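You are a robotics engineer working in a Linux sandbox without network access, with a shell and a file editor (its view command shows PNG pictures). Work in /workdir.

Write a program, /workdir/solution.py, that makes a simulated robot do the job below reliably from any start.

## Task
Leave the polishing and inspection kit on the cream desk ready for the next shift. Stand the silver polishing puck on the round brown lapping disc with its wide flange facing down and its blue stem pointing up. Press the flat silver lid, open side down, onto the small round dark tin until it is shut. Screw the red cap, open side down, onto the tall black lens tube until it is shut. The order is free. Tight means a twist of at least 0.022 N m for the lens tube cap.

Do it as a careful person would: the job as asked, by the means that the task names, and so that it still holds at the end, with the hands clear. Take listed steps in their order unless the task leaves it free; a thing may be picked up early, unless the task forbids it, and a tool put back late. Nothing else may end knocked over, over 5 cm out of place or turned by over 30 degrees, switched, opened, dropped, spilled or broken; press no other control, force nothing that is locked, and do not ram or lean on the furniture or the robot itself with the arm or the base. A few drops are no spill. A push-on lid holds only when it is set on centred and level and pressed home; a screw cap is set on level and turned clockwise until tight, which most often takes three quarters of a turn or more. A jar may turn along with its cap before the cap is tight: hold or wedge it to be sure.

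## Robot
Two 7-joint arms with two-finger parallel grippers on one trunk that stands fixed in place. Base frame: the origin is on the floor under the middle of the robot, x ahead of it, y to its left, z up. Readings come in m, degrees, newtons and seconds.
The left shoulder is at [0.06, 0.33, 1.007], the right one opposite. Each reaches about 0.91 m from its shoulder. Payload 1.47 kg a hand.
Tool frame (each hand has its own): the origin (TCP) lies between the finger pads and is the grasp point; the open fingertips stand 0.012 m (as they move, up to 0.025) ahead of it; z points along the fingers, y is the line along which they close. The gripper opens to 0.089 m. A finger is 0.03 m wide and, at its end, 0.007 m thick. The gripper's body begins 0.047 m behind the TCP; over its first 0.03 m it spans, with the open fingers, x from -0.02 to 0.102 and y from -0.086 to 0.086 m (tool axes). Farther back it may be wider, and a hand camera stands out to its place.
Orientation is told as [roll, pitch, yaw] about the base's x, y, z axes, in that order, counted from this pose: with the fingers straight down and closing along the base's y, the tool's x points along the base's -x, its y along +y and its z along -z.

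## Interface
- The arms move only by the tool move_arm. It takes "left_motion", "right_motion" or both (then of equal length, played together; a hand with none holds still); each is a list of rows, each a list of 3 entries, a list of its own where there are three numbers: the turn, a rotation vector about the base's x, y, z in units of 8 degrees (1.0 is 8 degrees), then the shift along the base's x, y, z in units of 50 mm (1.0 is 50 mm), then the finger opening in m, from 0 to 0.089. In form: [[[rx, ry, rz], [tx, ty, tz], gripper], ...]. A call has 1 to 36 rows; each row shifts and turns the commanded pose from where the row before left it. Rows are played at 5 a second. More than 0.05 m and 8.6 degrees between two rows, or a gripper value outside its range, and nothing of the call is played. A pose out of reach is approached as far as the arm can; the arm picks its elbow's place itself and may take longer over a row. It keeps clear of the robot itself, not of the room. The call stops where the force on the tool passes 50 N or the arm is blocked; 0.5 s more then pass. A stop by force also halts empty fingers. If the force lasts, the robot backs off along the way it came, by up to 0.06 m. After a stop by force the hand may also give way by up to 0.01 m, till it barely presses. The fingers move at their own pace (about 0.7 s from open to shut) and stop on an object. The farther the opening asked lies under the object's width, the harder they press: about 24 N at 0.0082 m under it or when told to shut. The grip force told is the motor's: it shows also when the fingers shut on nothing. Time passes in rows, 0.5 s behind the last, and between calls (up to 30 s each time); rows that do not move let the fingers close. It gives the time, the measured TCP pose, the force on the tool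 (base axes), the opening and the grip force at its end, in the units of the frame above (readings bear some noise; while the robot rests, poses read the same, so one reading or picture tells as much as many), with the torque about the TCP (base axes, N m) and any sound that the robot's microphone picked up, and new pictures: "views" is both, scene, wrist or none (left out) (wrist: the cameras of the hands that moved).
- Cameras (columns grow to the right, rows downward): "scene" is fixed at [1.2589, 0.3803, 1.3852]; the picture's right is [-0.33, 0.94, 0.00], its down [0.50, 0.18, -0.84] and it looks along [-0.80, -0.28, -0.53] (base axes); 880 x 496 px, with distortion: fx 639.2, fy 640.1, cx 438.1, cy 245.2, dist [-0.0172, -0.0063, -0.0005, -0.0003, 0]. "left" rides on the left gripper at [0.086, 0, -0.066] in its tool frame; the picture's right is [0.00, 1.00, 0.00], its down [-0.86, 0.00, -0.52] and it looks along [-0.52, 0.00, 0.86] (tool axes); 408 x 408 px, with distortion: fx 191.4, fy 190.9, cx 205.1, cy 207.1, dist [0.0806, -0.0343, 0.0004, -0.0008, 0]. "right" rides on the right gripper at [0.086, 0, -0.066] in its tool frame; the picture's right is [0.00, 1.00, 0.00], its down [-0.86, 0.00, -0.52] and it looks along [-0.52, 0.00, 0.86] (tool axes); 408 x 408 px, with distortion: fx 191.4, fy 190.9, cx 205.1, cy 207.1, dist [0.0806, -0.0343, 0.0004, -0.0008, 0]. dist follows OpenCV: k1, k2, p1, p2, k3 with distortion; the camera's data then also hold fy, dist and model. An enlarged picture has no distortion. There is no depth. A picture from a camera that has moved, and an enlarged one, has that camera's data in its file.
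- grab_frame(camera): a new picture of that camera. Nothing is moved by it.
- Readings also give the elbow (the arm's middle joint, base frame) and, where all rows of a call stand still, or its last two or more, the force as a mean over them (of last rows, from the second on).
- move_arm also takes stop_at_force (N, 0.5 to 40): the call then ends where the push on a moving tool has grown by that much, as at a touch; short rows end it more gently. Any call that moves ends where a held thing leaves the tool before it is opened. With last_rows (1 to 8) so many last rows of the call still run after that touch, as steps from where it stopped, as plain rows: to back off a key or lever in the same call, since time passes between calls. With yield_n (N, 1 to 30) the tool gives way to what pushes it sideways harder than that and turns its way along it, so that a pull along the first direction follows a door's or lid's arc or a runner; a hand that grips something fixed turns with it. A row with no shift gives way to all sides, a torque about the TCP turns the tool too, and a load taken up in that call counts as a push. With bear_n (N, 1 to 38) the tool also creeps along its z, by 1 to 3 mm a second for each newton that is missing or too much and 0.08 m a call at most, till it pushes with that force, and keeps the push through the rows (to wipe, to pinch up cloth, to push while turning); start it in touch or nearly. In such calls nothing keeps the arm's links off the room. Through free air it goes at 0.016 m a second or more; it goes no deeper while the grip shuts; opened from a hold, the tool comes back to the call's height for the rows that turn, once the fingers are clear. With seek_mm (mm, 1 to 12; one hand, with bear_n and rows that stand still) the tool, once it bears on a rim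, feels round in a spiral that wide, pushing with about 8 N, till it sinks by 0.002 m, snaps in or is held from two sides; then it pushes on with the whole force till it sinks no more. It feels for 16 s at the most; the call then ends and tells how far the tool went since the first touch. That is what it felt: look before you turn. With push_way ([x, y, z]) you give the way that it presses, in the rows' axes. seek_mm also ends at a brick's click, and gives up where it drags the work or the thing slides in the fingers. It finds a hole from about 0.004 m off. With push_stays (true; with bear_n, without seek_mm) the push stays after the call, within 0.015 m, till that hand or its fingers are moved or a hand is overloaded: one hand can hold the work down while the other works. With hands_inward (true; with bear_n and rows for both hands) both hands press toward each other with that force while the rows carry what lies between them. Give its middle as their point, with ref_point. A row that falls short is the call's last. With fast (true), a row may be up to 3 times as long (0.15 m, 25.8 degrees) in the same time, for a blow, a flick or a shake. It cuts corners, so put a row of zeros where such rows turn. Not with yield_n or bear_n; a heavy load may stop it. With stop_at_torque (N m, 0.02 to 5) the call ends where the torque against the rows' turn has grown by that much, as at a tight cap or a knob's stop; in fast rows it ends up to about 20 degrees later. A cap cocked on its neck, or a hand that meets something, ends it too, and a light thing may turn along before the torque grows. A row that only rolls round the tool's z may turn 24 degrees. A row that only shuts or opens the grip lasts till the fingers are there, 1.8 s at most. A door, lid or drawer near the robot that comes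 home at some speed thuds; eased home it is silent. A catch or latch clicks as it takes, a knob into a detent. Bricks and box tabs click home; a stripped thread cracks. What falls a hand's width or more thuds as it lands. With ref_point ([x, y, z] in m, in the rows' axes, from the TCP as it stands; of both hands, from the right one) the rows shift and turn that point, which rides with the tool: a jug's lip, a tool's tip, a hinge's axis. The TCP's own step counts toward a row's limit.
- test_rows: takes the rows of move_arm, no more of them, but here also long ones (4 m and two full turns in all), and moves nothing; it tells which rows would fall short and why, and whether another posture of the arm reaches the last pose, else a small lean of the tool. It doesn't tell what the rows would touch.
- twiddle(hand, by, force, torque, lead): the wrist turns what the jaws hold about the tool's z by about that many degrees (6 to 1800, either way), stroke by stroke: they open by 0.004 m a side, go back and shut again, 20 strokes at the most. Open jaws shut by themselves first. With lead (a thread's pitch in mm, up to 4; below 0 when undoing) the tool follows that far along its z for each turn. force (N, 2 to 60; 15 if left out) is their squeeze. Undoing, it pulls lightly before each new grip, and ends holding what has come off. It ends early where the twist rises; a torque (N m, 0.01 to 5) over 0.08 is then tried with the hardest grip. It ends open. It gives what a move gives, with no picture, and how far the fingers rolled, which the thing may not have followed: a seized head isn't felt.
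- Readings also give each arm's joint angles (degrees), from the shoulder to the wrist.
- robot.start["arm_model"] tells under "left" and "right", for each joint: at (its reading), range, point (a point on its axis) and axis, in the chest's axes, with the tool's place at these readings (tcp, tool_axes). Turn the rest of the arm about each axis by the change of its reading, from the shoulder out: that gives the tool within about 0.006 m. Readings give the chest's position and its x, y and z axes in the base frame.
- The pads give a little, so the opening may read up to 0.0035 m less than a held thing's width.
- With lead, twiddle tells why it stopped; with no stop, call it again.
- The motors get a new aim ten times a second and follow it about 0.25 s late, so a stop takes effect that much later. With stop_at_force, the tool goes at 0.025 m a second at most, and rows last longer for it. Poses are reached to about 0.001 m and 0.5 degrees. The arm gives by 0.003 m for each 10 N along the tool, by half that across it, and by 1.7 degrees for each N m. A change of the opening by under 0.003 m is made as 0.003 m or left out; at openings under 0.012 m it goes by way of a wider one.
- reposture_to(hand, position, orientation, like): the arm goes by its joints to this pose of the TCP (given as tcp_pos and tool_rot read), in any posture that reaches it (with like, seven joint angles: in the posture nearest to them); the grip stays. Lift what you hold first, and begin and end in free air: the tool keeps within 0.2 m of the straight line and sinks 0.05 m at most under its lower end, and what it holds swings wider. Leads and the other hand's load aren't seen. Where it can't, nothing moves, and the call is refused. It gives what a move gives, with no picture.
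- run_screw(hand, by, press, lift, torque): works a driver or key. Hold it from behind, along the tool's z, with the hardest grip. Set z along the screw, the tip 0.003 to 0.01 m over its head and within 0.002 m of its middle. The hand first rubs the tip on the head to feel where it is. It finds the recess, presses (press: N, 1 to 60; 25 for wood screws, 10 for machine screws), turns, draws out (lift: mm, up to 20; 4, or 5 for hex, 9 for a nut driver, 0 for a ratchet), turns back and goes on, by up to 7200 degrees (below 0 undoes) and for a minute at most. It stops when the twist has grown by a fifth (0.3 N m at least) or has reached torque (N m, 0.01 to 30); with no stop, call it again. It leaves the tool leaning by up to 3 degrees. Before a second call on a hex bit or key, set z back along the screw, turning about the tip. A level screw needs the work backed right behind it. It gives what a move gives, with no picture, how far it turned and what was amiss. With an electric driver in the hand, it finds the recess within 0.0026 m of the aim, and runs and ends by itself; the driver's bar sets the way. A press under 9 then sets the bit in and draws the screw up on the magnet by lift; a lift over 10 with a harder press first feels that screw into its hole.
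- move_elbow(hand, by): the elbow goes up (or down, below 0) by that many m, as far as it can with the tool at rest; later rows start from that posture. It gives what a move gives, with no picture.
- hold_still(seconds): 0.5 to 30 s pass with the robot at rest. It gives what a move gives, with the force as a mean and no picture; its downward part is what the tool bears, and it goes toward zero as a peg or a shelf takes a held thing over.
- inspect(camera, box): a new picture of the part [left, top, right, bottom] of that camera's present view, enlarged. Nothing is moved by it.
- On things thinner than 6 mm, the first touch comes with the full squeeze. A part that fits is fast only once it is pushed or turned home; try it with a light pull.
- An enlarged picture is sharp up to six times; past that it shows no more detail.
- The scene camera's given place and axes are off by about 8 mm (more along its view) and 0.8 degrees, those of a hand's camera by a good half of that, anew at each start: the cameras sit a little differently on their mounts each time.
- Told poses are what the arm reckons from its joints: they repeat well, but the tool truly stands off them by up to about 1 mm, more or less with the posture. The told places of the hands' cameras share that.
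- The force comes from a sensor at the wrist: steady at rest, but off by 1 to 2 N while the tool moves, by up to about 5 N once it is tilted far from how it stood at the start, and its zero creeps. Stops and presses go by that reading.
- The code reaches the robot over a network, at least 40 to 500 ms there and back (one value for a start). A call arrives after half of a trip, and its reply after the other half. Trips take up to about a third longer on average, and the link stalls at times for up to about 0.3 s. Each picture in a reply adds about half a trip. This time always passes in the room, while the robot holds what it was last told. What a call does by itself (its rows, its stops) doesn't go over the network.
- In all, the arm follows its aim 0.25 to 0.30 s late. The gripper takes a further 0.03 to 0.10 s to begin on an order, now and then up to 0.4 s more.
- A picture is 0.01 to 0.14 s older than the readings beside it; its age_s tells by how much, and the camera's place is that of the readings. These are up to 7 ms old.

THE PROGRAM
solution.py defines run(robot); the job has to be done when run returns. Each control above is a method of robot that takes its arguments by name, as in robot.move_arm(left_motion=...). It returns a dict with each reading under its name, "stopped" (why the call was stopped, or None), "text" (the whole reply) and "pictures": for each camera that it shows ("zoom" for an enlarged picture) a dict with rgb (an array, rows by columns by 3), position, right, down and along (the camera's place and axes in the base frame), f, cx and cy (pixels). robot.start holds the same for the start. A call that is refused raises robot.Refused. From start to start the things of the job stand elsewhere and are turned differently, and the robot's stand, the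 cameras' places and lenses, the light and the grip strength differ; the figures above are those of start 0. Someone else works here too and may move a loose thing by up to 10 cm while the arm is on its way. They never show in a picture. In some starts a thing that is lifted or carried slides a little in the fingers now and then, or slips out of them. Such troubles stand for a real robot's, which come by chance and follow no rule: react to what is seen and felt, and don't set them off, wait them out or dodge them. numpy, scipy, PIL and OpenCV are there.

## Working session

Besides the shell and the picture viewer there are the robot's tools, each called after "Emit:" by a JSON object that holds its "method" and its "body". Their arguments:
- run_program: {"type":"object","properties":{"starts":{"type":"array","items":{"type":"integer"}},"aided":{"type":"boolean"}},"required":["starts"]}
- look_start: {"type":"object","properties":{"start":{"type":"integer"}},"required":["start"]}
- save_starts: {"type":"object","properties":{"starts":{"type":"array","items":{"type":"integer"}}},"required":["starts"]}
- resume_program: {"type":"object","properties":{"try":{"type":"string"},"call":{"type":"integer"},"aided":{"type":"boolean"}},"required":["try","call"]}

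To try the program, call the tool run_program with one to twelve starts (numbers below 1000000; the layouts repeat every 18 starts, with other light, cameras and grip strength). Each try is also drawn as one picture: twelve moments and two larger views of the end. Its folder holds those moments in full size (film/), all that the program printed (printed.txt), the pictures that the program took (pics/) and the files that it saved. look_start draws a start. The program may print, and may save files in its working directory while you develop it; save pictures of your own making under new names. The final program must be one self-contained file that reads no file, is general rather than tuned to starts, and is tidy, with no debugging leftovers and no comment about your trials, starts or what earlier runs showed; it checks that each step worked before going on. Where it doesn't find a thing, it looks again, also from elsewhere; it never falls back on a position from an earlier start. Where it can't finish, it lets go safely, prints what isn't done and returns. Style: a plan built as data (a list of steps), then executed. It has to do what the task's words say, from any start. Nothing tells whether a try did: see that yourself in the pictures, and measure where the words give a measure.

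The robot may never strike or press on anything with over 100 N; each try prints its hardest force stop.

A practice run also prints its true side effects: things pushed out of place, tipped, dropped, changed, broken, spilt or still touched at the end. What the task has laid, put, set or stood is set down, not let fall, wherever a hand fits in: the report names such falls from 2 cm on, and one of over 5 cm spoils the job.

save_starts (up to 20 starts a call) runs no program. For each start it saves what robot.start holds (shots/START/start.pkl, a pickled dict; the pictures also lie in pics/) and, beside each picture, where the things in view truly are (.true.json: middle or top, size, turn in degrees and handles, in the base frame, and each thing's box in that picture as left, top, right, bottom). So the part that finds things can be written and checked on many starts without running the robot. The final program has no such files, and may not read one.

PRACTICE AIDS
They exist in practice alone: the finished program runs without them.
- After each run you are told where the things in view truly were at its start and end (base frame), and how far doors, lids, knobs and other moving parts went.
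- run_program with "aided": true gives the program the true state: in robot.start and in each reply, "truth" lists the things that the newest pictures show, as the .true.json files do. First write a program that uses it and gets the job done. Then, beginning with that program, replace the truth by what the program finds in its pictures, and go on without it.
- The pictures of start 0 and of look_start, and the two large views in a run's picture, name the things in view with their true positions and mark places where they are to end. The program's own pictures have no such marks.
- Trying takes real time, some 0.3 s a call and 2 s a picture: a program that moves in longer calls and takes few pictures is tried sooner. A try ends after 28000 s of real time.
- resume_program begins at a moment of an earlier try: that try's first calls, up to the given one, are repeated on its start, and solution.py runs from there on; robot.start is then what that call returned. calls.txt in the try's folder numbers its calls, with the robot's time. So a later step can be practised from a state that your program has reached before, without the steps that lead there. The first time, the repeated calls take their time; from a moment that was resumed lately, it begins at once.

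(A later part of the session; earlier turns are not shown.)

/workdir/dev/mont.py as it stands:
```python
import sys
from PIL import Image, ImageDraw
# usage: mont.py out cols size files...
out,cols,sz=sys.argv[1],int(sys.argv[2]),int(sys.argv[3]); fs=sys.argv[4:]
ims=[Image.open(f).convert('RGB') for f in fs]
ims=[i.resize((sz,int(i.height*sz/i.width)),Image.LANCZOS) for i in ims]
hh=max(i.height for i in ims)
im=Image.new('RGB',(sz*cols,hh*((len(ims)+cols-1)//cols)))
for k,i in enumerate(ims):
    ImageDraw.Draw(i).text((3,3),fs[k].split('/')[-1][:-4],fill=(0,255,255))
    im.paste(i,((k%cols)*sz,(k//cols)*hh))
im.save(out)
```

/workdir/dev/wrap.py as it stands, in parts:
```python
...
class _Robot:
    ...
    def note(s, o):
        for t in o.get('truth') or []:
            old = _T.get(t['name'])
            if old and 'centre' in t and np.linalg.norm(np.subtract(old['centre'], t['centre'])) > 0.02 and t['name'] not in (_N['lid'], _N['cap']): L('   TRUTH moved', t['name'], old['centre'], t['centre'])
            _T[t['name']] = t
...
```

```bash
cd /workdir; sed -i "s/if old and 'centre' in t and/if old and t['name'] not in ('parts box', 'tied patch cord', 'lens case') and 'centre' in t and/" dev/wrap.py; cat > dev/lg.sh <<'E'
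grep -v "move<sweep\|unfold\|repose<\|parts box\|patch cord\|<calibrate\|<clear" $1/log.txt | cut -c1-${4:-200} | sed -n "${2:-1},${3:-100}p"
E
sh dev/lg.sh runs/014_start13 22 84; ls runs/014_start13/*.jpg | sed -n 13,36p | xargs python dev/mont.py /tmp/m.png 6 270
```

```text
116 188s r move<pick<perform 11 5 [578.9 -204.2 784.8] [0.2 -4.9 -66.6] F [0.4 0.2 0.3] Tz 0.01 g 53.6 j3/7 1 -92 
117 189s r move<touch_down<pick 1 5 [579.1 -204.2 783.3] [0.2 -4.9 -66.6] F [0.4 0.2 0.2] Tz 0.02 g 53.6 j3/7 1 -92 
118 192s r touch_down<pick<perform 14 3 [578.9 -204.3 774.7] [-0.1 -5.1 -66.5] F [-0.3 -0.2 2.1] Tz 0.03 g 53.6 j3/7 0 -92 
PRINT trouble while trying to press the lid onto the tin: nothing was felt where a touch was due
   DIGEST 18s desk 0.7499 20717 {'lid': '[580 -205] e[0 2]', 'tin': '[596 -70] e[1 2]', 'cap': '[571 -383] e[1 4]', 'tube': '[639 -240] e[-1 2]', 'puck': '[770 39] e[-1 4]', 'disc': '[592 90] e[1 1]'}
   GRIP cap right [-6.0 0.0] bearing -6 room 40.0 0.6s
157 256s r grip<pick<perform 2 [405.2 -491.4 1076.4] [0.1 0.0 154.8] F [-0.1 -0.1 0.2] Tz 0.02 g 48.3 j3/7 -35 13 
159 260s r move<go<hover 12 [570.9 -383.2 837.2] [0.0 0.0 174.0] F [0.8 -0.3 0.5] Tz 0.02 g 48.3 j3/7 2 0 
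   FIT 14 cap [571.01 -386.62 751.09] d [0.23 -3.18 1.15] lean [-0.0 0.0] sup 0.99 true [0.57, -0.387] 0.75 0
161 261s r move<pick<perform 1 [570.2 -387.5 836.4] [0.0 0.0 174.0] F [-0.1 0.1 0.3] Tz 0.02 g 48.3 j3/7 2 0 
162 264s r move<pick<perform 11 5 [571.6 -385.8 781.3] [0.0 0.0 174.0] F [0.5 -0.1 0.2] Tz 0.02 g 48.3 j3/7 1 0 
163 265s r move<touch_down<pick 1 5 [571.9 -385.9 778.1] [0.0 0.0 174.0] F [0.2 0.1 0.3] Tz 0.02 g 48.3 j3/7 1 0 
164 267s r touch_down<pick<perform 14 3 [571.5 -386.0 774.2] [0.0 0.0 174.0] F [0.3 0.1 0.3] Tz 0.03 g 48.3 j3/7 1 0 stopped in row 8 (right hand): the force on the to
165 268s r move<settle<pick 1 [570.9 -386.9 777.5] [0.0 0.0 174.0] F [0.2 -0.2 0.0] Tz 0.01 g 48.3 j3/7 1 0 
166 268s r move<settle<pick 1 [571.3 -386.8 777.8] [0.0 0.0 174.0] F [0.3 -0.1 -0.2] Tz 0.02 g 48.3 j3/7 1 0 
167 269s r move<settle<pick 1 [571.2 -386.8 777.8] [0.0 0.0 174.0] F [0.1 -0.2 -0.2] Tz 0.01 g 48.3 j3/7 1 0 
168 270s r move<settle<pick 1 [571.1 -385.2 777.6] [0.0 0.0 174.1] F [0.2 -0.2 -0.1] Tz 0.03 g 48.3 j3/7 1 0 
169 271s r grip<close_on<pick 2 [570.5 -385.7 777.6] [0.0 0.0 174.0] F [0.2 0.1 -0.1] Tz 0.02 g 34.9 j3/7 1 0 
170 275s r move<go<hover 15 [595.1 -247.5 891.4] [0.0 -0.2 -171.1] F [0.4 -0.1 0.1] Tz 0.02 g 34.4 j3/7 8 2 
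   FIT 15 tube [641.07 -241.39 751.00] d [1.57 -0.89 1.06] lean [0.0 -0.0] sup 0.99 true [0.64, -0.242] 0.75 0
   FIT 16 cap [596.94 -246.96 863.56] d [1.34 0.46 -1.33] lean [0.5 -0.4] sup 0.96 true [0.595, -0.248] 0.862 0
173 277s r move<set_on<perform 3 [638.9 -242.0 891.2] [0.0 -0.2 -171.1] F [0.0 -0.1 0.0] Tz 0.02 g 34.4 j3/7 8 2 
174 278s r move<set_on<perform 2 5 [639.2 -242.0 885.9] [0.0 -0.2 -171.1] F [0.2 0.0 0.1] Tz 0.01 g 34.4 j3/7 8 2 
   FIT 17 cap [651.37 -235.61 855.51] d [10.33 5.85 -2.55] lean [-2.5 -5.6] sup 0.72 true [0.639, -0.242] 0.856 0
176 279s r move<settle<set_on 1 [630.4 -247.3 888.4] [0.0 -3.4 -171.3] F [0.3 -0.2 0.0] Tz 0.01 g 34.4 j3/7 8 2 
177 280s r move<settle<set_on 1 [630.7 -247.2 888.5] [0.0 -3.4 -171.3] F [0.3 -0.2 -0.1] Tz 0.01 g 34.4 j3/7 8 2 
178 280s r move<settle<set_on 1 [631.5 -248.0 887.4] [0.0 -3.4 -171.3] F [0.2 0.1 0.0] Tz 0.01 g 34.4 j3/7 7 2 
179 281s r move<settle<set_on 1 [630.6 -247.1 888.5] [0.0 -3.4 -171.3] F [0.1 -0.1 0.0] Tz 0.01 g 34.4 j3/7 8 2 
180 285s r touch_down<set_on<perform 14 3 [630.7 -247.0 880.8] [0.0 -3.4 -171.3] F [0.3 0.2 0.9] Tz 0.02 g 34.4 j3/7 7 2 stopped in row 14 (right hand): the force on the t
181 287s r screw<perform<run 8 12 [632.3 -246.7 880.3] [0.0 -2.9 -171.3] F [-1.3 -0.2 11.7] Tz 0.02 g 34.4 j3/7 7 2 
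182 288s r screw<perform<run 20 12 0.035 [632.7 -246.3 880.1] [-0.1 -2.8 -172.5] F [0.4 0.4 0.3] Tz 0.02 g 34.4 j3/7 7 3 stopped in row 2 (right hand): the torque grew by 
183 289s r move<screw<perform 1 [632.5 -246.6 885.4] [-0.1 -2.8 -172.5] F [0.4 0.0 -0.2] Tz 0.01 g 34.4 j3/7 7 3 
184 290s r grip<release<screw 2 [632.7 -246.5 885.7] [-0.1 -2.8 -172.5] F [0.3 0.1 -0.1] Tz 0.01 g 47.7 j3/7 7 3 
185 291s r move<offset_from<screw 1 [632.3 -246.7 916.9] [-0.1 -2.7 -172.5] F [0.2 -0.2 0.1] Tz 0.02 g 47.7 j3/7 7 3 
   FIT 18 cap [630.60 -245.98 851.11] d [-10.47 -4.59 -1.88] lean [0.0 0.0] sup 0.99 true [0.629, -0.246] 0.85 0
PRINT done: screw the cap onto the lens tube
   GRIP puck left [-22.3 20.0] bearing -22 room 40.0 0.7s
189 298s l grip<pick<perform 2 [403.6 490.4 1077.0] [-0.1 0.2 -155.1] F [-0.3 0.5 0.5] Tz 0.0 g 31.9 j3/7 -35 14 
191 304s l move<go<hover 19 [769.4 40.8 852.8] [0.0 20.1 157.6] F [-0.5 0.6 0.0] Tz -0.02 g 31.9 j3/7 3 1 
   FIT 19 puck [769.96 35.01 750.09] d [-0.04 -3.99 0.15] lean [-0.0 -0.0] sup 0.90 true [0.771, 0.035] 0.75 0
193 305s l move<pick<perform 1 [768.4 35.0 853.0] [0.1 20.1 158.1] F [0.2 0.3 -0.1] Tz -0.02 g 31.9 j3/7 2 2 
194 308s l move<pick<perform 12 5 [770.0 35.2 796.8] [0.1 20.1 157.6] F [0.1 0.7 -0.2] Tz -0.03 g 31.9 j3/7 3 2 
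195 309s l move<settle<pick 1 [769.1 36.0 792.8] [0.1 20.0 157.6] F [0.0 0.8 -0.2] Tz -0.04 g 31.9 j3/7 3 2 
196 310s l move<settle<pick 1 [768.8 34.6 793.1] [0.0 19.7 158.0] F [0.3 0.4 0.2] Tz -0.02 g 31.9 j3/7 2 2 
197 311s l move<settle<pick 1 [768.7 35.5 792.7] [0.0 19.8 157.9] F [0.2 0.5 -0.1] Tz -0.03 g 31.9 j3/7 2 2 
198 312s l move<settle<pick 1 [769.1 35.3 792.9] [0.2 20.2 157.4] F [0.4 0.4 -0.2] Tz -0.03 g 31.9 j3/7 3 1 
199 313s l grip<close_on<pick 2 [769.4 36.1 793.3] [-0.1 20.4 157.3] F [0.0 0.9 0.1] Tz -0.03 g 16.0 j3/7 2 2 
   TRUTH moved polishing puck [0.771, 0.035, 0.772] [0.552, 0.107, 0.79]
200 316s l move<go<hover 14 [549.9 107.8 811.9] [0.3 20.4 156.0] F [-0.2 0.6 -0.6] Tz -0.02 g 16.0 j3/7 4 3 
   FIT 20 disc [590.27 89.21 751.46] d [-1.47 -0.53 1.52] lean [0.0 0.0] sup 0.93 true [0.591, 0.089] 0.75 0
   FIT 21 puck [560.69 116.29 765.95] d [10.02 9.07 -2.75] lean [-3.5 4.3] sup 0.37 true [0.552, 0.107] 0.769 0
   FIT 22 puck [559.56 115.81 767.60] d [8.89 8.58 -1.10] lean [-4.0 2.7] sup 0.51 true [0.552, 0.107] 0.769 0
PRINT trouble while trying to stand the puck on the lapping disc: the puck is not where it was expected
   TRUTH moved polishing puck [0.552, 0.107, 0.79] [0.771, 0.035, 0.801]
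204 320s l move<go<hover 14 [769.3 35.6 823.1] [-0.3 20.3 156.8] F [-0.2 0.4 -0.6] Tz -0.01 g 16.0 j3/7 3 1 
   TRUTH moved polishing puck [0.771, 0.035, 0.802] [0.772, 0.035, 0.772]
207 326s l grip<release<put_back 2 [769.9 35.8 793.3] [0.3 20.5 157.5] F [0.1 0.7 -0.1] Tz -0.04 g 31.5 j3/7 3 2 
   DIGEST 17s desk 0.7499 21661 {'lid': '[580 -205] e[-0 2]', 'tin': '[596 -70] e[1 2]', 'puck': '[769 36] e[-3 1]', 'disc': '[592 90] e[1 1]'}
   GRIP lid right [113.5 -5.0] bearing 13 room 6.5 1.0s
246 387s r grip<pick<perform 2 [404.3 -491.0 1077.4] [0.4 0.0 154.9] F [0.1 0.0 0.2] Tz 0.01 g 54.0 j3/7 -36 14 
248 394s r move<go<hover 22 [581.8 -207.6 836.6] [-0.1 -4.8 -66.2] F [0.0 0.1 0.4] Tz 0.01 g 54.0 j3/7 1 -94 
   FIT 23 lid [578.45 -201.73 755.61] d [-1.12 3.27 5.67] lean [-0.0 0.0] sup 0.95 true [0.58, -0.207] 0.75 0
250 396s r move<pick<perform 1 [579.0 -204.9 836.0] [0.0 -5.2 -66.7] F [0.3 0.2 0.4] Tz 0.01 g 54.0 j3/7 0 -93 
```

View /tmp/m.png

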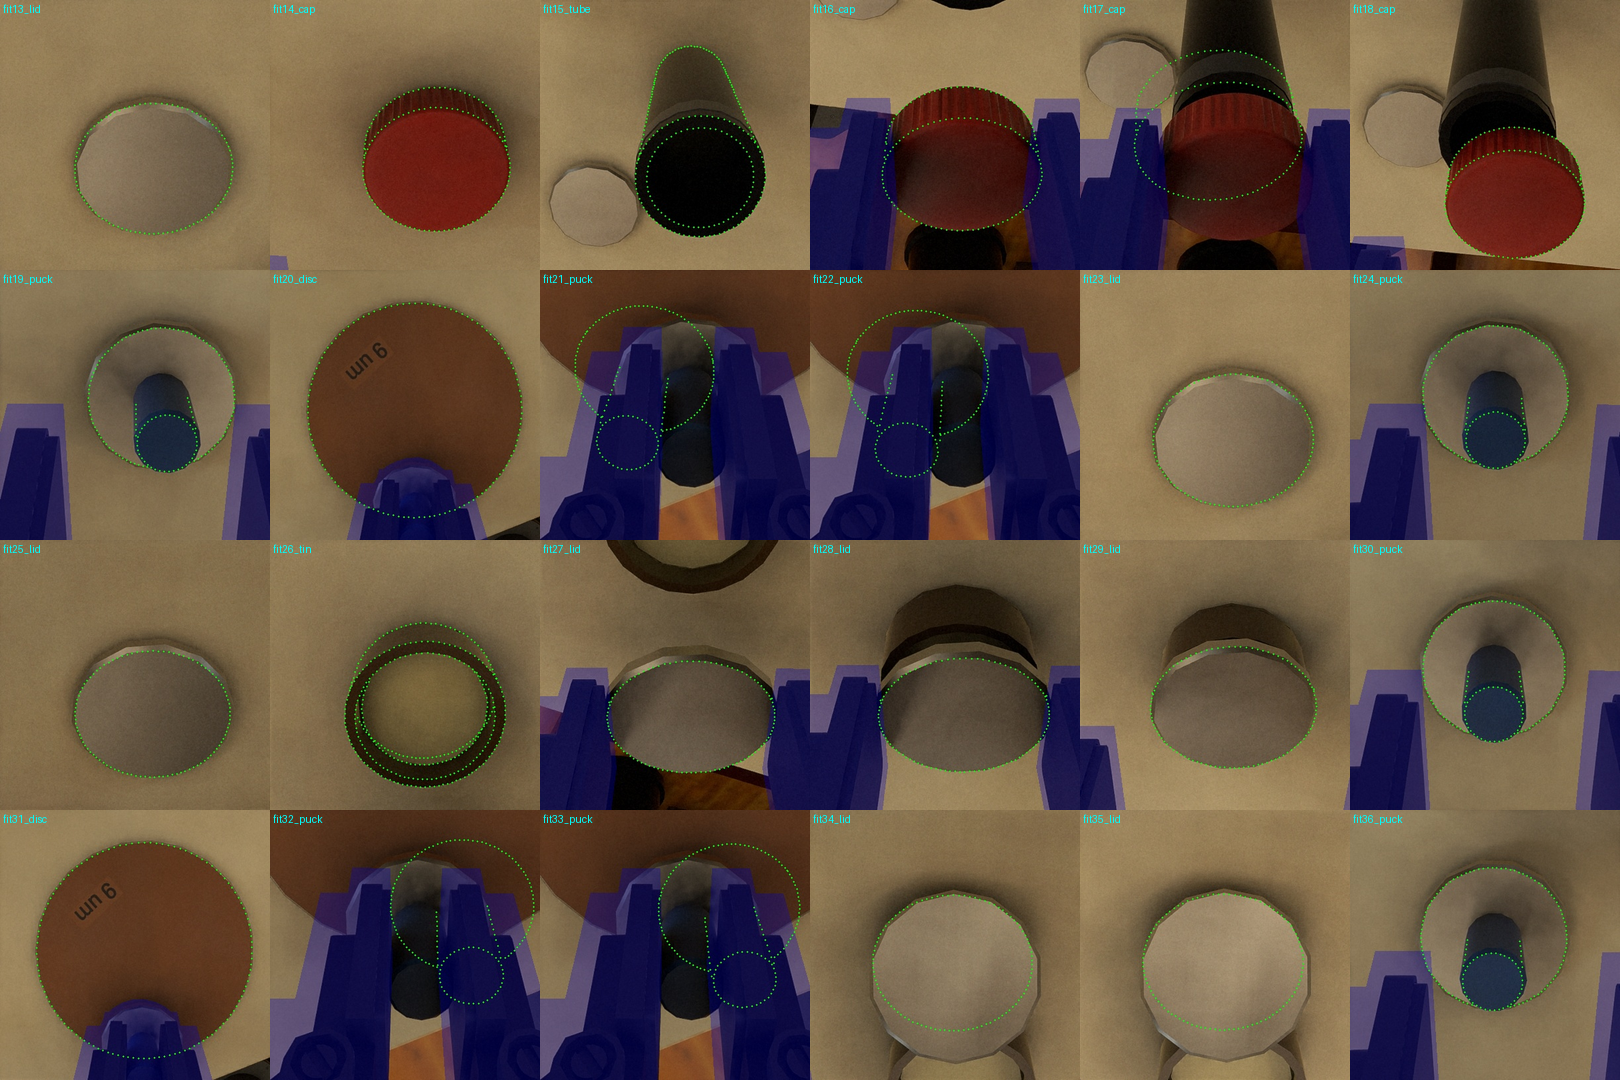

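```bash
cd /workdir; sh dev/lg.sh runs/014_start13 92 175 170 | grep -v "settle\|TRUTH" | head -70
```

```text
294 472s l move<go<hover 19 [767.1 33.5 854.1] [0.0 19.9 157.3] F [-0.2 0.9 -0.3] Tz -0.04 g 31.9 j3/7 -2 -1 
   FIT 24 puck [770.93 34.76 750.80] d [2.20 -0.33 0.86] lean [-0.0 -0.0] sup 0.90 true [0.772, 0.035] 0.75 0
296 473s l move<pick<perform 1 [770.2 35.5 854.5] [0.0 19.9 157.4] F [-0.1 0.4 -0.3] Tz -0.02 g 31.9 j3/7 -2 -1 
297 476s l move<pick<perform 12 5 [769.8 35.9 797.1] [0.0 19.9 157.3] F [-0.1 0.6 0.1] Tz -0.02 g 31.9 j3/7 -2 -1 
302 481s l grip<close_on<pick 2 [769.7 35.3 793.6] [0.1 20.3 157.4] F [-0.1 0.5 -0.2] Tz -0.02 g 0.0 j3/7 -1 -1 
303 482s l grip<close_on<pick 2 [769.7 35.3 793.6] [0.1 20.3 157.4] F [-0.1 0.5 -0.2] Tz -0.02 g 31.9 j3/7 -1 -1 
PRINT trouble while trying to stand the puck on the lapping disc: the fingers did not close on the puck
   DIGEST 19s desk 0.7499 21163 {'lid': '[580 -205] e[0 2]', 'tin': '[597 -70] e[2 2]', 'puck': '[761 -25] e[-2 1]', 'disc': '[592 90] e[1 1]'}
   GRIP lid right [123.5 -5.0] bearing 13 room 15.2 1.0s
342 547s r grip<pick<perform 2 [403.9 -491.0 1076.4] [-0.2 0.0 154.8] F [0.6 0.2 0.1] Tz 0.03 g 54.0 j3/7 -36 14 
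344 555s r move<go<hover 23 [581.8 -205.7 835.0] [0.0 -5.1 -56.5] F [-0.2 0.1 0.3] Tz 0.02 g 54.0 j3/7 1 -103 
   FIT 25 lid [580.04 -205.50 751.05] d [0.04 -0.50 1.11] lean [-0.0 0.0] sup 1.00 true [0.58, -0.207] 0.75 0
346 556s r move<pick<perform 1 [581.7 -208.2 835.3] [0.0 -5.1 -56.6] F [-0.3 0.2 0.3] Tz 0.02 g 54.0 j3/7 1 -104 
347 559s r move<pick<perform 11 5 [581.4 -207.8 780.4] [-0.2 -4.6 -56.0] F [0.0 0.3 0.3] Tz 0.02 g 54.0 j3/7 1 -103 
348 560s r move<touch_down<pick 1 5 [581.1 -208.0 778.2] [-0.2 -4.6 -56.0] F [-0.3 0.2 0.4] Tz 0.02 g 54.0 j3/7 1 -103 
349 562s r touch_down<pick<perform 13 3 [581.7 -207.9 774.6] [0.4 -4.9 -56.1] F [-0.2 0.2 0.9] Tz 0.01 g 54.4 j3/7 1 -103 stopped in row 9 (right hand): the force on the 
354 567s r grip<close_on<pick 2 [581.7 -208.0 777.1] [-0.2 -4.6 -56.1] F [-0.2 0.3 0.2] Tz 0.03 g 41.6 j3/7 1 -103 
355 571s r move<go<hover 17 [554.3 -91.7 806.7] [-0.1 -4.9 -154.1] F [-0.2 0.2 0.3] Tz 0.02 g 41.6 j3/7 -9 -4 
   FIT 26 tin [595.64 -71.34 750.29] d [-1.16 -0.94 0.35] lean [0.0 0.0] sup 0.94 true [0.595, -0.072] 0.75 0
   FIT 27 lid [555.94 -90.65 780.24] d [-0.91 -0.24 -0.39] lean [0.7 0.0] sup 0.99 true [0.555, -0.092] 0.779 0
358 572s r move<set_on<perform 3 [593.4 -72.0 806.3] [-0.1 -4.9 -154.1] F [-0.4 0.5 0.6] Tz 0.01 g 41.6 j3/7 -11 -5 
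359 573s r move<set_on<perform 2 5 [594.0 -73.0 798.8] [0.4 -4.7 -154.6] F [0.1 0.5 0.3] Tz 0.02 g 41.6 j3/7 -11 -4 
   FIT 28 lid [595.80 -72.14 772.33] d [-0.03 -0.01 -0.02] lean [0.2 0.4] sup 0.99 true [0.595, -0.073] 0.772 1
365 579s r touch_down<set_on<perform 13 3 [595.0 -72.0 794.4] [-0.1 -4.9 -154.6] F [-0.2 0.4 0.9] Tz 0.03 g 41.6 j3/7 -10 -5 stopped in row 9 (right hand): the force on t
366 580s r grip<release<press 2 [595.1 -72.0 794.3] [-0.1 -4.9 -154.6] F [-0.1 0.5 0.2] Tz 0.03 g 54.4 j3/7 -10 -5 
367 581s r move<offset_from<press 1 [594.1 -72.5 813.4] [-0.1 -4.9 -154.6] F [0.1 0.6 0.0] Tz 0.02 g 54.4 j3/7 -10 -4 
   FIT 29 lid [600.13 -69.19 771.08] d [4.49 2.16 3.80] lean [0.0 0.0] sup 1.00 true [0.596, -0.072] 0.767 0
373 586s r move<take_off<press 4 5 [598.3 -69.8 793.8] [0.1 -4.9 -154.9] F [-0.2 0.7 0.2] Tz 0.04 g 54.4 j3/7 -10 -4 
374 588s r grip<close_on<take_off 2 [598.7 -69.9 794.4] [-0.3 -5.0 -154.8] F [-0.2 0.6 0.2] Tz 0.03 g 41.2 j3/7 -10 -4 
PRINT trouble while trying to press the lid onto the tin: the lid did not seat
375 589s r move<go<hover 16 [592.8 -116.4 807.3] [0.3 -4.7 -120.7] F [-0.1 0.8 0.2] Tz 0.02 g 0.0 j3/7 -6 -37 stopped in row 6 (right hand): the held thing left
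PRINT trouble while clearing the right hand: the lid slipped out of the fingers
   DIGEST 19s desk 0.7499 21280 {'lid': '[600 -98] e[1 7]', 'tin': '[596 -70] e[1 1]', 'puck': '[761 -24] e[-2 2]', 'disc': '[592 90] e[1 1]'}
   GRIP puck left [-46.8 20.0] bearing -27 room 19.5 0.8s
414 648s l grip<pick<perform 2 [403.5 489.7 1077.6] [-0.4 0.5 -155.1] F [-0.5 0.6 0.3] Tz 0.0 g 31.9 j3/7 -35 14 
416 655s l move<go<hover 19 [760.3 -26.0 853.8] [-0.2 19.8 133.3] F [-0.2 0.6 0.0] Tz 0.0 g 31.9 j3/7 4 -24 
   FIT 30 puck [762.52 -25.30 751.23] d [1.44 -0.84 1.29] lean [-0.0 0.0] sup 0.92 true [0.763, -0.026] 0.75 0
418 656s l move<pick<perform 1 [761.8 -24.2 853.8] [-0.2 19.8 133.3] F [-0.4 0.3 -0.1] Tz 0.01 g 31.9 j3/7 4 -24 
419 659s l move<pick<perform 12 5 [761.7 -24.1 798.5] [-0.2 20.3 132.8] F [-0.1 0.6 0.2] Tz -0.01 g 31.9 j3/7 5 -25 
424 665s l grip<close_on<pick 2 [761.2 -25.6 794.6] [0.3 19.9 133.2] F [0.3 0.2 0.3] Tz 0.0 g 15.5 j3/7 5 -25 
425 669s l move<go<hover 15 [550.2 109.2 811.5] [-0.2 20.1 155.6] F [-0.3 0.6 -0.4] Tz -0.01 g 15.5 j3/7 -6 -5 
   FIT 31 disc [590.30 89.05 751.42] d [-1.70 -0.95 1.48] lean [0.0 0.0] sup 0.89 true [0.591, 0.089] 0.75 0
   FIT 32 puck [552.18 93.19 767.86] d [1.16 -15.79 -0.28] lean [-1.7 3.6] sup 0.42 true [0.551, 0.108] 0.765 0
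   FIT 33 puck [551.29 94.56 766.73] d [0.27 -14.42 -1.41] lean [-2.9 1.4] sup 0.43 true [0.551, 0.108] 0.765 0
PRINT trouble while trying to stand the puck on the lapping disc: the puck is not where it was expected
429 673s l move<go<hover 15 [761.9 -26.5 825.8] [0.2 19.9 133.2] F [0.0 0.4 0.1] Tz 0.0 g 15.5 j3/7 4 -25 
432 679s l grip<release<put_back 2 [759.9 -25.3 797.1] [-0.3 19.7 133.6] F [0.0 0.2 0.1] Tz 0.0 g 31.5 j3/7 4 -24 
   DIGEST 19s desk 0.7499 21208 {'lid': '[598 -99] e[-1 6]', 'tin': '[596 -70] e[1 1]', 'puck': '[759 -26] e[-2 0]', 'disc': '[590 90] e[-1 1]'}
   GRIP lid right [-86.8 0.0] bearing 23 room 9.8 1.4s
471 743s r grip<pick<perform 2 [404.0 -490.1 1076.8] [-0.1 0.1 155.0] F [0.0 0.2 0.2] Tz 0.04 g 54.0 j3/7 -35 14 
473 750s r move<go<hover 23 [598.2 -101.0 833.4] [0.0 0.0 93.0] F [0.1 0.0 0.4] Tz 0.02 g 54.0 j3/7 -6 108 
   FIT 34 lid [599.40 -104.14 753.17] d [1.40 -5.14 3.23] lean [-0.0 0.0] sup 0.49 true [0.599, -0.105] 0.748 26
   FIT 35 lid [599.08 -104.63 753.23] d [1.08 -5.63 3.29] lean [0.0 0.0] sup 0.48 true [0.599, -0.105] 0.748 26
PRINT trouble while trying to press the lid onto the tin: the lid is not where it was expected
   DIGEST 18s desk 0.7499 21277 {'lid': '[600 -99] e[1 6]', 'tin': '[596 -70] e[1 1]', 'puck': '[759 -26] e[-2 0]', 'disc': '[592 90] e[1 1]'}
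   GRIP puck left [-57.0 20.0] bearing -27 room 23.5 0.8s
514 814s l grip<pick<perform 2 [403.7 491.1 1076.0] [0.0 0.2 -155.0] F [-0.1 0.3 0.5] Tz 0.0 g 31.9 j3/7 -36 14 
516 821s l move<go<hover 19 [754.1 -24.5 853.9] [0.4 20.0 122.9] F [0.0 0.1 0.0] Tz 0.0 g 31.9 j3/7 6 -36 
   FIT 36 puck [760.40 -26.20 751.08] d [1.79 -0.51 1.14] lean [-0.0 0.0] sup 0.88 true [0.761, -0.026] 0.75 0
518 822s l move<pick<perform 1 [754.9 -23.2 853.2] [-0.1 19.8 123.2] F [0.3 0.3 -0.2] Tz -0.02 g 31.9 j3/7 6 -36 
```

```bash
cd /workdir; grep -v "parts box\|patch cord" runs/014_start13/log.txt | grep -B2 -A1 "TRUTH" | cut -c1-170 | sed -n 12,40p; sh dev/lg.sh runs/014_start13 174 215 170 | grep -v "settle\|TRUTH"
```

```text
206 325s l put_back<clear<run 21 3 [769.9 35.9 793.4] [0.3 20.5 157.5] F [-0.1 0.8 0.4] Tz -0.03 g 16.0 j3/7 3 2 stopped in row 19 (left hand): the force on the to
--
   FIT 24 puck [770.93 34.76 750.80] d [2.20 -0.33 0.86] lean [-0.0 -0.0] sup 0.90 true [0.772, 0.035] 0.75 0
296 473s l move<pick<perform 1 [770.2 35.5 854.5] [0.0 19.9 157.4] F [-0.1 0.4 -0.3] Tz -0.02 g 31.9 j3/7 -2 -1 
   TRUTH moved polishing puck [0.772, 0.035, 0.771] [0.763, -0.026, 0.771]
297 476s l move<pick<perform 12 5 [769.8 35.9 797.1] [0.0 19.9 157.3] F [-0.1 0.6 0.1] Tz -0.02 g 31.9 j3/7 -2 -1 
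--
423 663s l move<settle<pick 1 [761.2 -25.3 794.1] [0.4 19.9 133.6] F [-0.4 0.4 0.1] Tz 0.01 g 31.9 j3/7 5 -25 
424 665s l grip<close_on<pick 2 [761.2 -25.6 794.6] [0.3 19.9 133.2] F [0.3 0.2 0.3] Tz 0.0 g 15.5 j3/7 5 -25 
   TRUTH moved polishing puck [0.762, -0.027, 0.772] [0.551, 0.108, 0.786]
425 669s l move<go<hover 15 [550.2 109.2 811.5] [-0.2 20.1 155.6] F [-0.3 0.6 -0.4] Tz -0.01 g 15.5 j3/7 -6 -5 
--
   FIT 33 puck [551.29 94.56 766.73] d [0.27 -14.42 -1.41] lean [-2.9 1.4] sup 0.43 true [0.551, 0.108] 0.765 0
PRINT trouble while trying to stand the puck on the lapping disc: the puck is not where it was expected
   TRUTH moved polishing puck [0.551, 0.108, 0.786] [0.762, -0.027, 0.8]
429 673s l move<go<hover 15 [761.9 -26.5 825.8] [0.2 19.9 133.2] F [0.0 0.4 0.1] Tz 0.0 g 15.5 j3/7 4 -25 
430 674s l move<put_back<clear 1 [760.5 -25.3 824.6] [0.3 19.8 133.2] F [-0.2 0.4 -0.4] Tz 0.0 g 15.5 j3/7 4 -25 
   TRUTH moved polishing puck [0.761, -0.026, 0.799] [0.762, -0.027, 0.772]
431 678s l put_back<clear<run 21 3 [761.0 -25.9 797.1] [-0.3 19.7 133.6] F [0.0 0.2 0.2] Tz 0.0 g 15.5 j3/7 4 -24 stopped in row 18 (left hand): the force on the to
--
523 828s l move<settle<pick 1 [760.4 -24.8 793.6] [-0.1 20.0 123.0] F [-0.1 0.1 0.4] Tz 0.0 g 31.9 j3/7 6 -37 
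524 830s l grip<close_on<pick 2 [760.5 -24.9 793.9] [-0.1 20.0 123.1] F [0.1 0.0 0.8] Tz 0.0 g 16.0 j3/7 6 -37 
   TRUTH moved polishing puck [0.762, -0.026, 0.772] [0.55, 0.108, 0.789]
525 834s l move<go<hover 15 [548.6 108.6 812.0] [0.1 20.0 155.5] F [0.0 0.4 -0.3] Tz -0.02 g 15.5 j3/7 -9 -8 
--
   FIT 39 puck [544.56 95.03 766.95] d [-4.95 -13.08 -2.23] lean [1.0 3.1] sup 0.49 true [0.55, 0.108] 0.767 0
PRINT trouble while trying to stand the puck on the lapping disc: the puck is not where it was expected
   TRUTH moved polishing puck [0.55, 0.108, 0.789] [0.758, -0.024, 0.801]
529 838s l move<go<hover 15 [757.0 -22.4 824.2] [-0.1 20.1 123.4] F [0.2 0.4 -0.1] Tz -0.02 g 15.5 j3/7 5 -37 
   FIT 36 puck [760.40 -26.20 751.08] d [1.79 -0.51 1.14] lean [-0.0 0.0] sup 0.88 true [0.761, -0.026] 0.75 0
518 822s l move<pick<perform 1 [754.9 -23.2 853.2] [-0.1 19.8 123.2] F [0.3 0.3 -0.2] Tz -0.02 g 31.9 j3/7 6 -36 
519 825s l move<pick<perform 12 5 [759.1 -25.7 798.1] [-0.2 20.2 122.7] F [0.0 0.5 0.4] Tz -0.01 g 31.9 j3/7 6 -37 
524 830s l grip<close_on<pick 2 [760.5 -24.9 793.9] [-0.1 20.0 123.1] F [0.1 0.0 0.8] Tz 0.0 g 16.0 j3/7 6 -37 
525 834s l move<go<hover 15 [548.6 108.6 812.0] [0.1 20.0 155.5] F [0.0 0.4 -0.3] Tz -0.02 g 15.5 j3/7 -9 -8 
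   FIT 37 disc [589.95 89.34 751.50] d [-1.79 -0.41 1.56] lean [0.0 0.0] sup 0.90 true [0.591, 0.089] 0.75 0
   FIT 38 puck [545.06 95.34 766.72] d [-4.45 -12.76 -2.46] lean [-1.8 1.1] sup 0.55 true [0.55, 0.108] 0.767 0
   FIT 39 puck [544.56 95.03 766.95] d [-4.95 -13.08 -2.23] lean [1.0 3.1] sup 0.49 true [0.55, 0.108] 0.767 0
PRINT trouble while trying to stand the puck on the lapping disc: the puck is not where it was expected
529 838s l move<go<hover 15 [757.0 -22.4 824.2] [-0.1 20.1 123.4] F [0.2 0.4 -0.1] Tz -0.02 g 15.5 j3/7 5 -37 
532 844s l grip<release<put_back 2 [760.8 -24.7 794.6] [-0.1 20.0 122.9] F [-0.2 0.3 0.1] Tz 0.0 g 31.5 j3/7 6 -37 
   DIGEST 19s desk 0.7499 20809 {'lid': '[599 -98] e[-0 7]', 'tin': '[596 -70] e[1 1]', 'puck': '[759 -25] e[-2 1]', 'disc': '[590 90] e[-1 1]'}
   GRIP lid right [-86.7 0.0] bearing 23 room 8.5 1.2s
571 907s r grip<pick<perform 2 [404.4 -490.4 1077.7] [0.0 0.5 155.2] F [0.7 0.1 0.8] Tz 0.02 g 54.0 j3/7 -35 13 
573 915s r move<go<hover 23 [597.8 -95.9 834.5] [0.0 0.0 93.1] F [0.6 -0.2 0.4] Tz 0.03 g 54.0 j3/7 -6 108 
   FIT 40 lid [598.36 -103.05 749.92] d [-0.61 -5.23 -0.02] lean [0.0 -0.0] sup 0.44 true [0.599, -0.105] 0.748 26
   FIT 41 lid [598.34 -103.26 750.20] d [-0.63 -5.45 0.26] lean [0.0 -0.0] sup 0.41 true [0.599, -0.105] 0.748 26
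PRINT trouble while trying to press the lid onto the tin: the lid is not where it was expected
   DIGEST 18s desk 0.7499 20910 {'lid': '[599 -98] e[-0 7]', 'tin': '[596 -70] e[1 1]', 'puck': '[759 -25] e[-2 1]', 'disc': '[592 90] e[1 1]'}
   GRIP puck left [-46.9 20.0] bearing -27 room 24.6 0.7s
614 978s l grip<pick<perform 2 [403.6 491.6 1076.5] [0.1 -0.1 -155.2] F [-0.5 0.1 0.2] Tz -0.01 g 31.9 j3/7 -36 13 
616 985s l move<go<hover 19 [758.4 -23.1 854.8] [-0.4 20.0 132.9] F [-0.1 0.6 0.0] Tz -0.03 g 31.9 j3/7 4 -24 
   FIT 42 puck [760.57 -25.48 751.03] d [1.84 -0.57 1.09] lean [-0.0 0.0] sup 0.91 true [0.761, -0.026] 0.75 0
618 987s l move<pick<perform 1 [760.4 -24.3 854.2] [0.1 20.1 133.1] F [-0.1 0.4 0.5] Tz -0.01 g 31.9 j3/7 4 -25 
619 990s l move<pick<perform 12 5 [759.8 -24.3 797.2] [0.1 20.1 133.1] F [0.0 0.3 0.5] Tz -0.02 g 31.9 j3/7 5 -25 
624 995s l grip<close_on<pick 2 [760.5 -24.6 794.7] [-0.3 19.6 133.0] F [0.1 0.7 0.9] Tz -0.03 g 16.0 j3/7 4 -25 
625 998s l move<go<hover 15 [548.7 109.4 812.1] [-0.1 19.6 155.7] F [0.0 0.3 -0.2] Tz -0.02 g 16.0 j3/7 -7 -6 
   FIT 43 disc [590.32 89.25 751.58] d [-1.68 -0.75 1.64] lean [0.0 0.0] sup 0.95 true [0.591, 0.089] 0.75 0
   FIT 44 puck [548.78 94.75 767.28] d [-0.58 -14.44 -1.15] lean [-2.8 -0.7] sup 0.51 true [0.551, 0.108] 0.768 0
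   FIT 45 puck [550.81 93.31 767.12] d [1.45 -15.87 -1.31] lean [-3.0 3.2] sup 0.52 true [0.551, 0.108] 0.767 0
```

```bash
cd /workdir; grep -v "parts box\|patch cord\|move<sweep\|repose<\|settle" runs/014_start13/log.txt | tail -32 | cut -c1-190
```

```text
   DIGEST 21s desk 0.7499 22060 {'lid': '[598 -98] e[-0 7]', 'tin': '[596 -70] e[1 1]', 'puck': '[760 -25] e[-2 1]', 'disc': '[592 90] e[1 1]'}
   GRIP lid right [-86.7 0.0] bearing 23 room 9.0 1.5s
671 1076s r grip<pick<perform 2 [405.1 -492.1 1076.1] [-0.2 -0.1 155.0] F [0.4 0.3 0.1] Tz 0.02 g 54.0 j3/7 -36 13 
673 1084s r move<go<hover 23 [598.0 -97.1 834.1] [0.5 -0.2 93.5] F [0.4 -0.1 0.1] Tz 0.04 g 54.0 j3/7 -6 107 
   FIT 46 lid [598.15 -103.18 749.73] d [-0.35 -5.12 -0.21] lean [0.0 -0.0] sup 0.42 true [0.599, -0.105] 0.748 26
   FIT 47 lid [598.14 -103.12 749.67] d [-0.36 -5.05 -0.27] lean [0.0 -0.0] sup 0.42 true [0.599, -0.105] 0.748 26
PRINT trouble while trying to press the lid onto the tin: the lid is not where it was expected
676 1089s r move<go<clear 23 [408.7 -179.3 1077.0] [-0.2 -0.1 -156.7] F [0.2 0.5 0.0] Tz 0.04 g 54.0 j3/7 0 0 
   DIGEST 21s desk 0.7499 22309 {'lid': '[907 -192] e[308 -87]', 'tin': '[596 -70] e[1 1]', 'puck': '[760 -26] e[-2 0]', 'disc': '[592 90] e[1 1]'}
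   GRIP puck left [-46.9 20.0] bearing -27 room 25.2 1.0s
714 1150s l grip<pick<perform 2 [404.4 491.2 1076.0] [-0.2 0.0 -155.0] F [-0.7 0.4 0.2] Tz -0.01 g 31.9 j3/7 -35 13 
716 1156s l move<go<hover 19 [759.9 -23.4 853.3] [0.5 19.9 133.3] F [-0.4 0.3 0.2] Tz 0.0 g 31.9 j3/7 4 -25 
   FIT 48 puck [761.03 -26.57 750.71] d [1.21 -0.93 0.77] lean [-0.0 0.0] sup 0.87 true [0.762, -0.026] 0.75 0
718 1157s l move<pick<perform 1 [759.6 -25.1 853.5] [-0.1 20.3 133.1] F [-0.4 0.4 0.3] Tz -0.01 g 31.9 j3/7 4 -24 
719 1161s l move<pick<perform 12 5 [761.7 -26.4 797.7] [0.0 19.8 133.1] F [-0.2 0.4 0.2] Tz -0.01 g 31.9 j3/7 4 -25 
724 1165s l grip<close_on<pick 2 [760.0 -25.6 794.6] [0.0 20.0 133.1] F [0.0 -0.1 0.8] Tz -0.02 g 16.0 j3/7 4 -25 
   TRUTH moved polishing puck [0.761, -0.027, 0.772] [0.578, 0.096, 0.783]
   TRUTH moved lapping disc [0.591, 0.089, 0.752] [0.558, 0.111, 0.752]
725 1169s l move<go<hover 15 [549.1 109.6 811.7] [0.0 20.2 155.9] F [-0.3 0.6 -0.4] Tz -0.03 g 15.5 j3/7 -7 -6 
   FIT 49 disc [581.75 103.93 748.87] d [-10.25 13.93 -1.07] lean [-0.0 0.0] sup 0.08 true [0.558, 0.111] 0.75 0
   FIT 50 disc [584.48 106.22 747.67] d [-7.52 16.22 -2.27] lean [-0.0 0.0] sup 0.09 true [0.558, 0.111] 0.75 0
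PRINT trouble while trying to stand the puck on the lapping disc: the disc is not where it was expected
   TRUTH moved polishing puck [0.578, 0.095, 0.783] [0.781, -0.049, 0.796]
728 1173s l move<go<hover 15 [759.8 -25.3 824.8] [0.0 19.9 133.2] F [0.0 0.8 -0.3] Tz -0.04 g 15.5 j3/7 4 -25 
729 1174s l move<put_back<clear 1 [760.0 -25.9 824.4] [0.0 19.8 133.2] F [-0.2 0.5 -0.4] Tz -0.02 g 15.5 j3/7 3 -25 
730 1177s l put_back<clear<run 20 3 [760.4 -26.2 808.8] [-0.1 20.1 133.1] F [-0.4 0.6 -0.5] Tz -0.01 g 15.5 j3/7 4 -25 stopped in row 11 (left hand): the force on the to
   TRUTH moved polishing puck [0.782, -0.05, 0.78] [0.762, -0.028, 0.765]
731 1178s l grip<release<put_back 2 [759.9 -25.8 809.5] [-0.1 20.1 133.1] F [-0.3 0.3 0.4] Tz 0.0 g 31.5 j3/7 4 -25 
732 1183s l move<go<clear 20 [399.2 157.8 1076.7] [0.0 -0.1 152.9] F [-0.7 0.5 0.1] Tz -0.01 g 31.5 j3/7 1 0 
PRINT not done: press the lid onto the tin
PRINT not done: stand the puck on the lapping disc
real 2743 cpu 268
```

```bash
cd /workdir && wc -l src/*.py dev/* && cat src/10_head.py src/20_view.py
```

```text
    202 src/10_head.py
    186 src/20_view.py
     99 src/30_fit.py
    144 src/40_hand.py
     97 src/50_room.py
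    299 src/60_job.py
     13 dev/NOTES.md
      0 dev/__pycache__
     44 dev/base.py
      1 dev/build.sh
     38 dev/bundle.py
     40 dev/collect.py
      1 dev/dev.sh
     28 dev/dims.py
     28 dev/hough.py
     30 dev/kin.py
      1 dev/last.sh
      1 dev/lg.sh
     12 dev/mont.py
   1027 dev/sol.py
     75 dev/stereo.py
     19 dev/tfit.py
     15 dev/tfit2.py
      7 dev/truth.py
     19 dev/tsurvey.py
     62 dev/wrap.py
   2488 totalwc: dev/__pycache__: Is a directory
```

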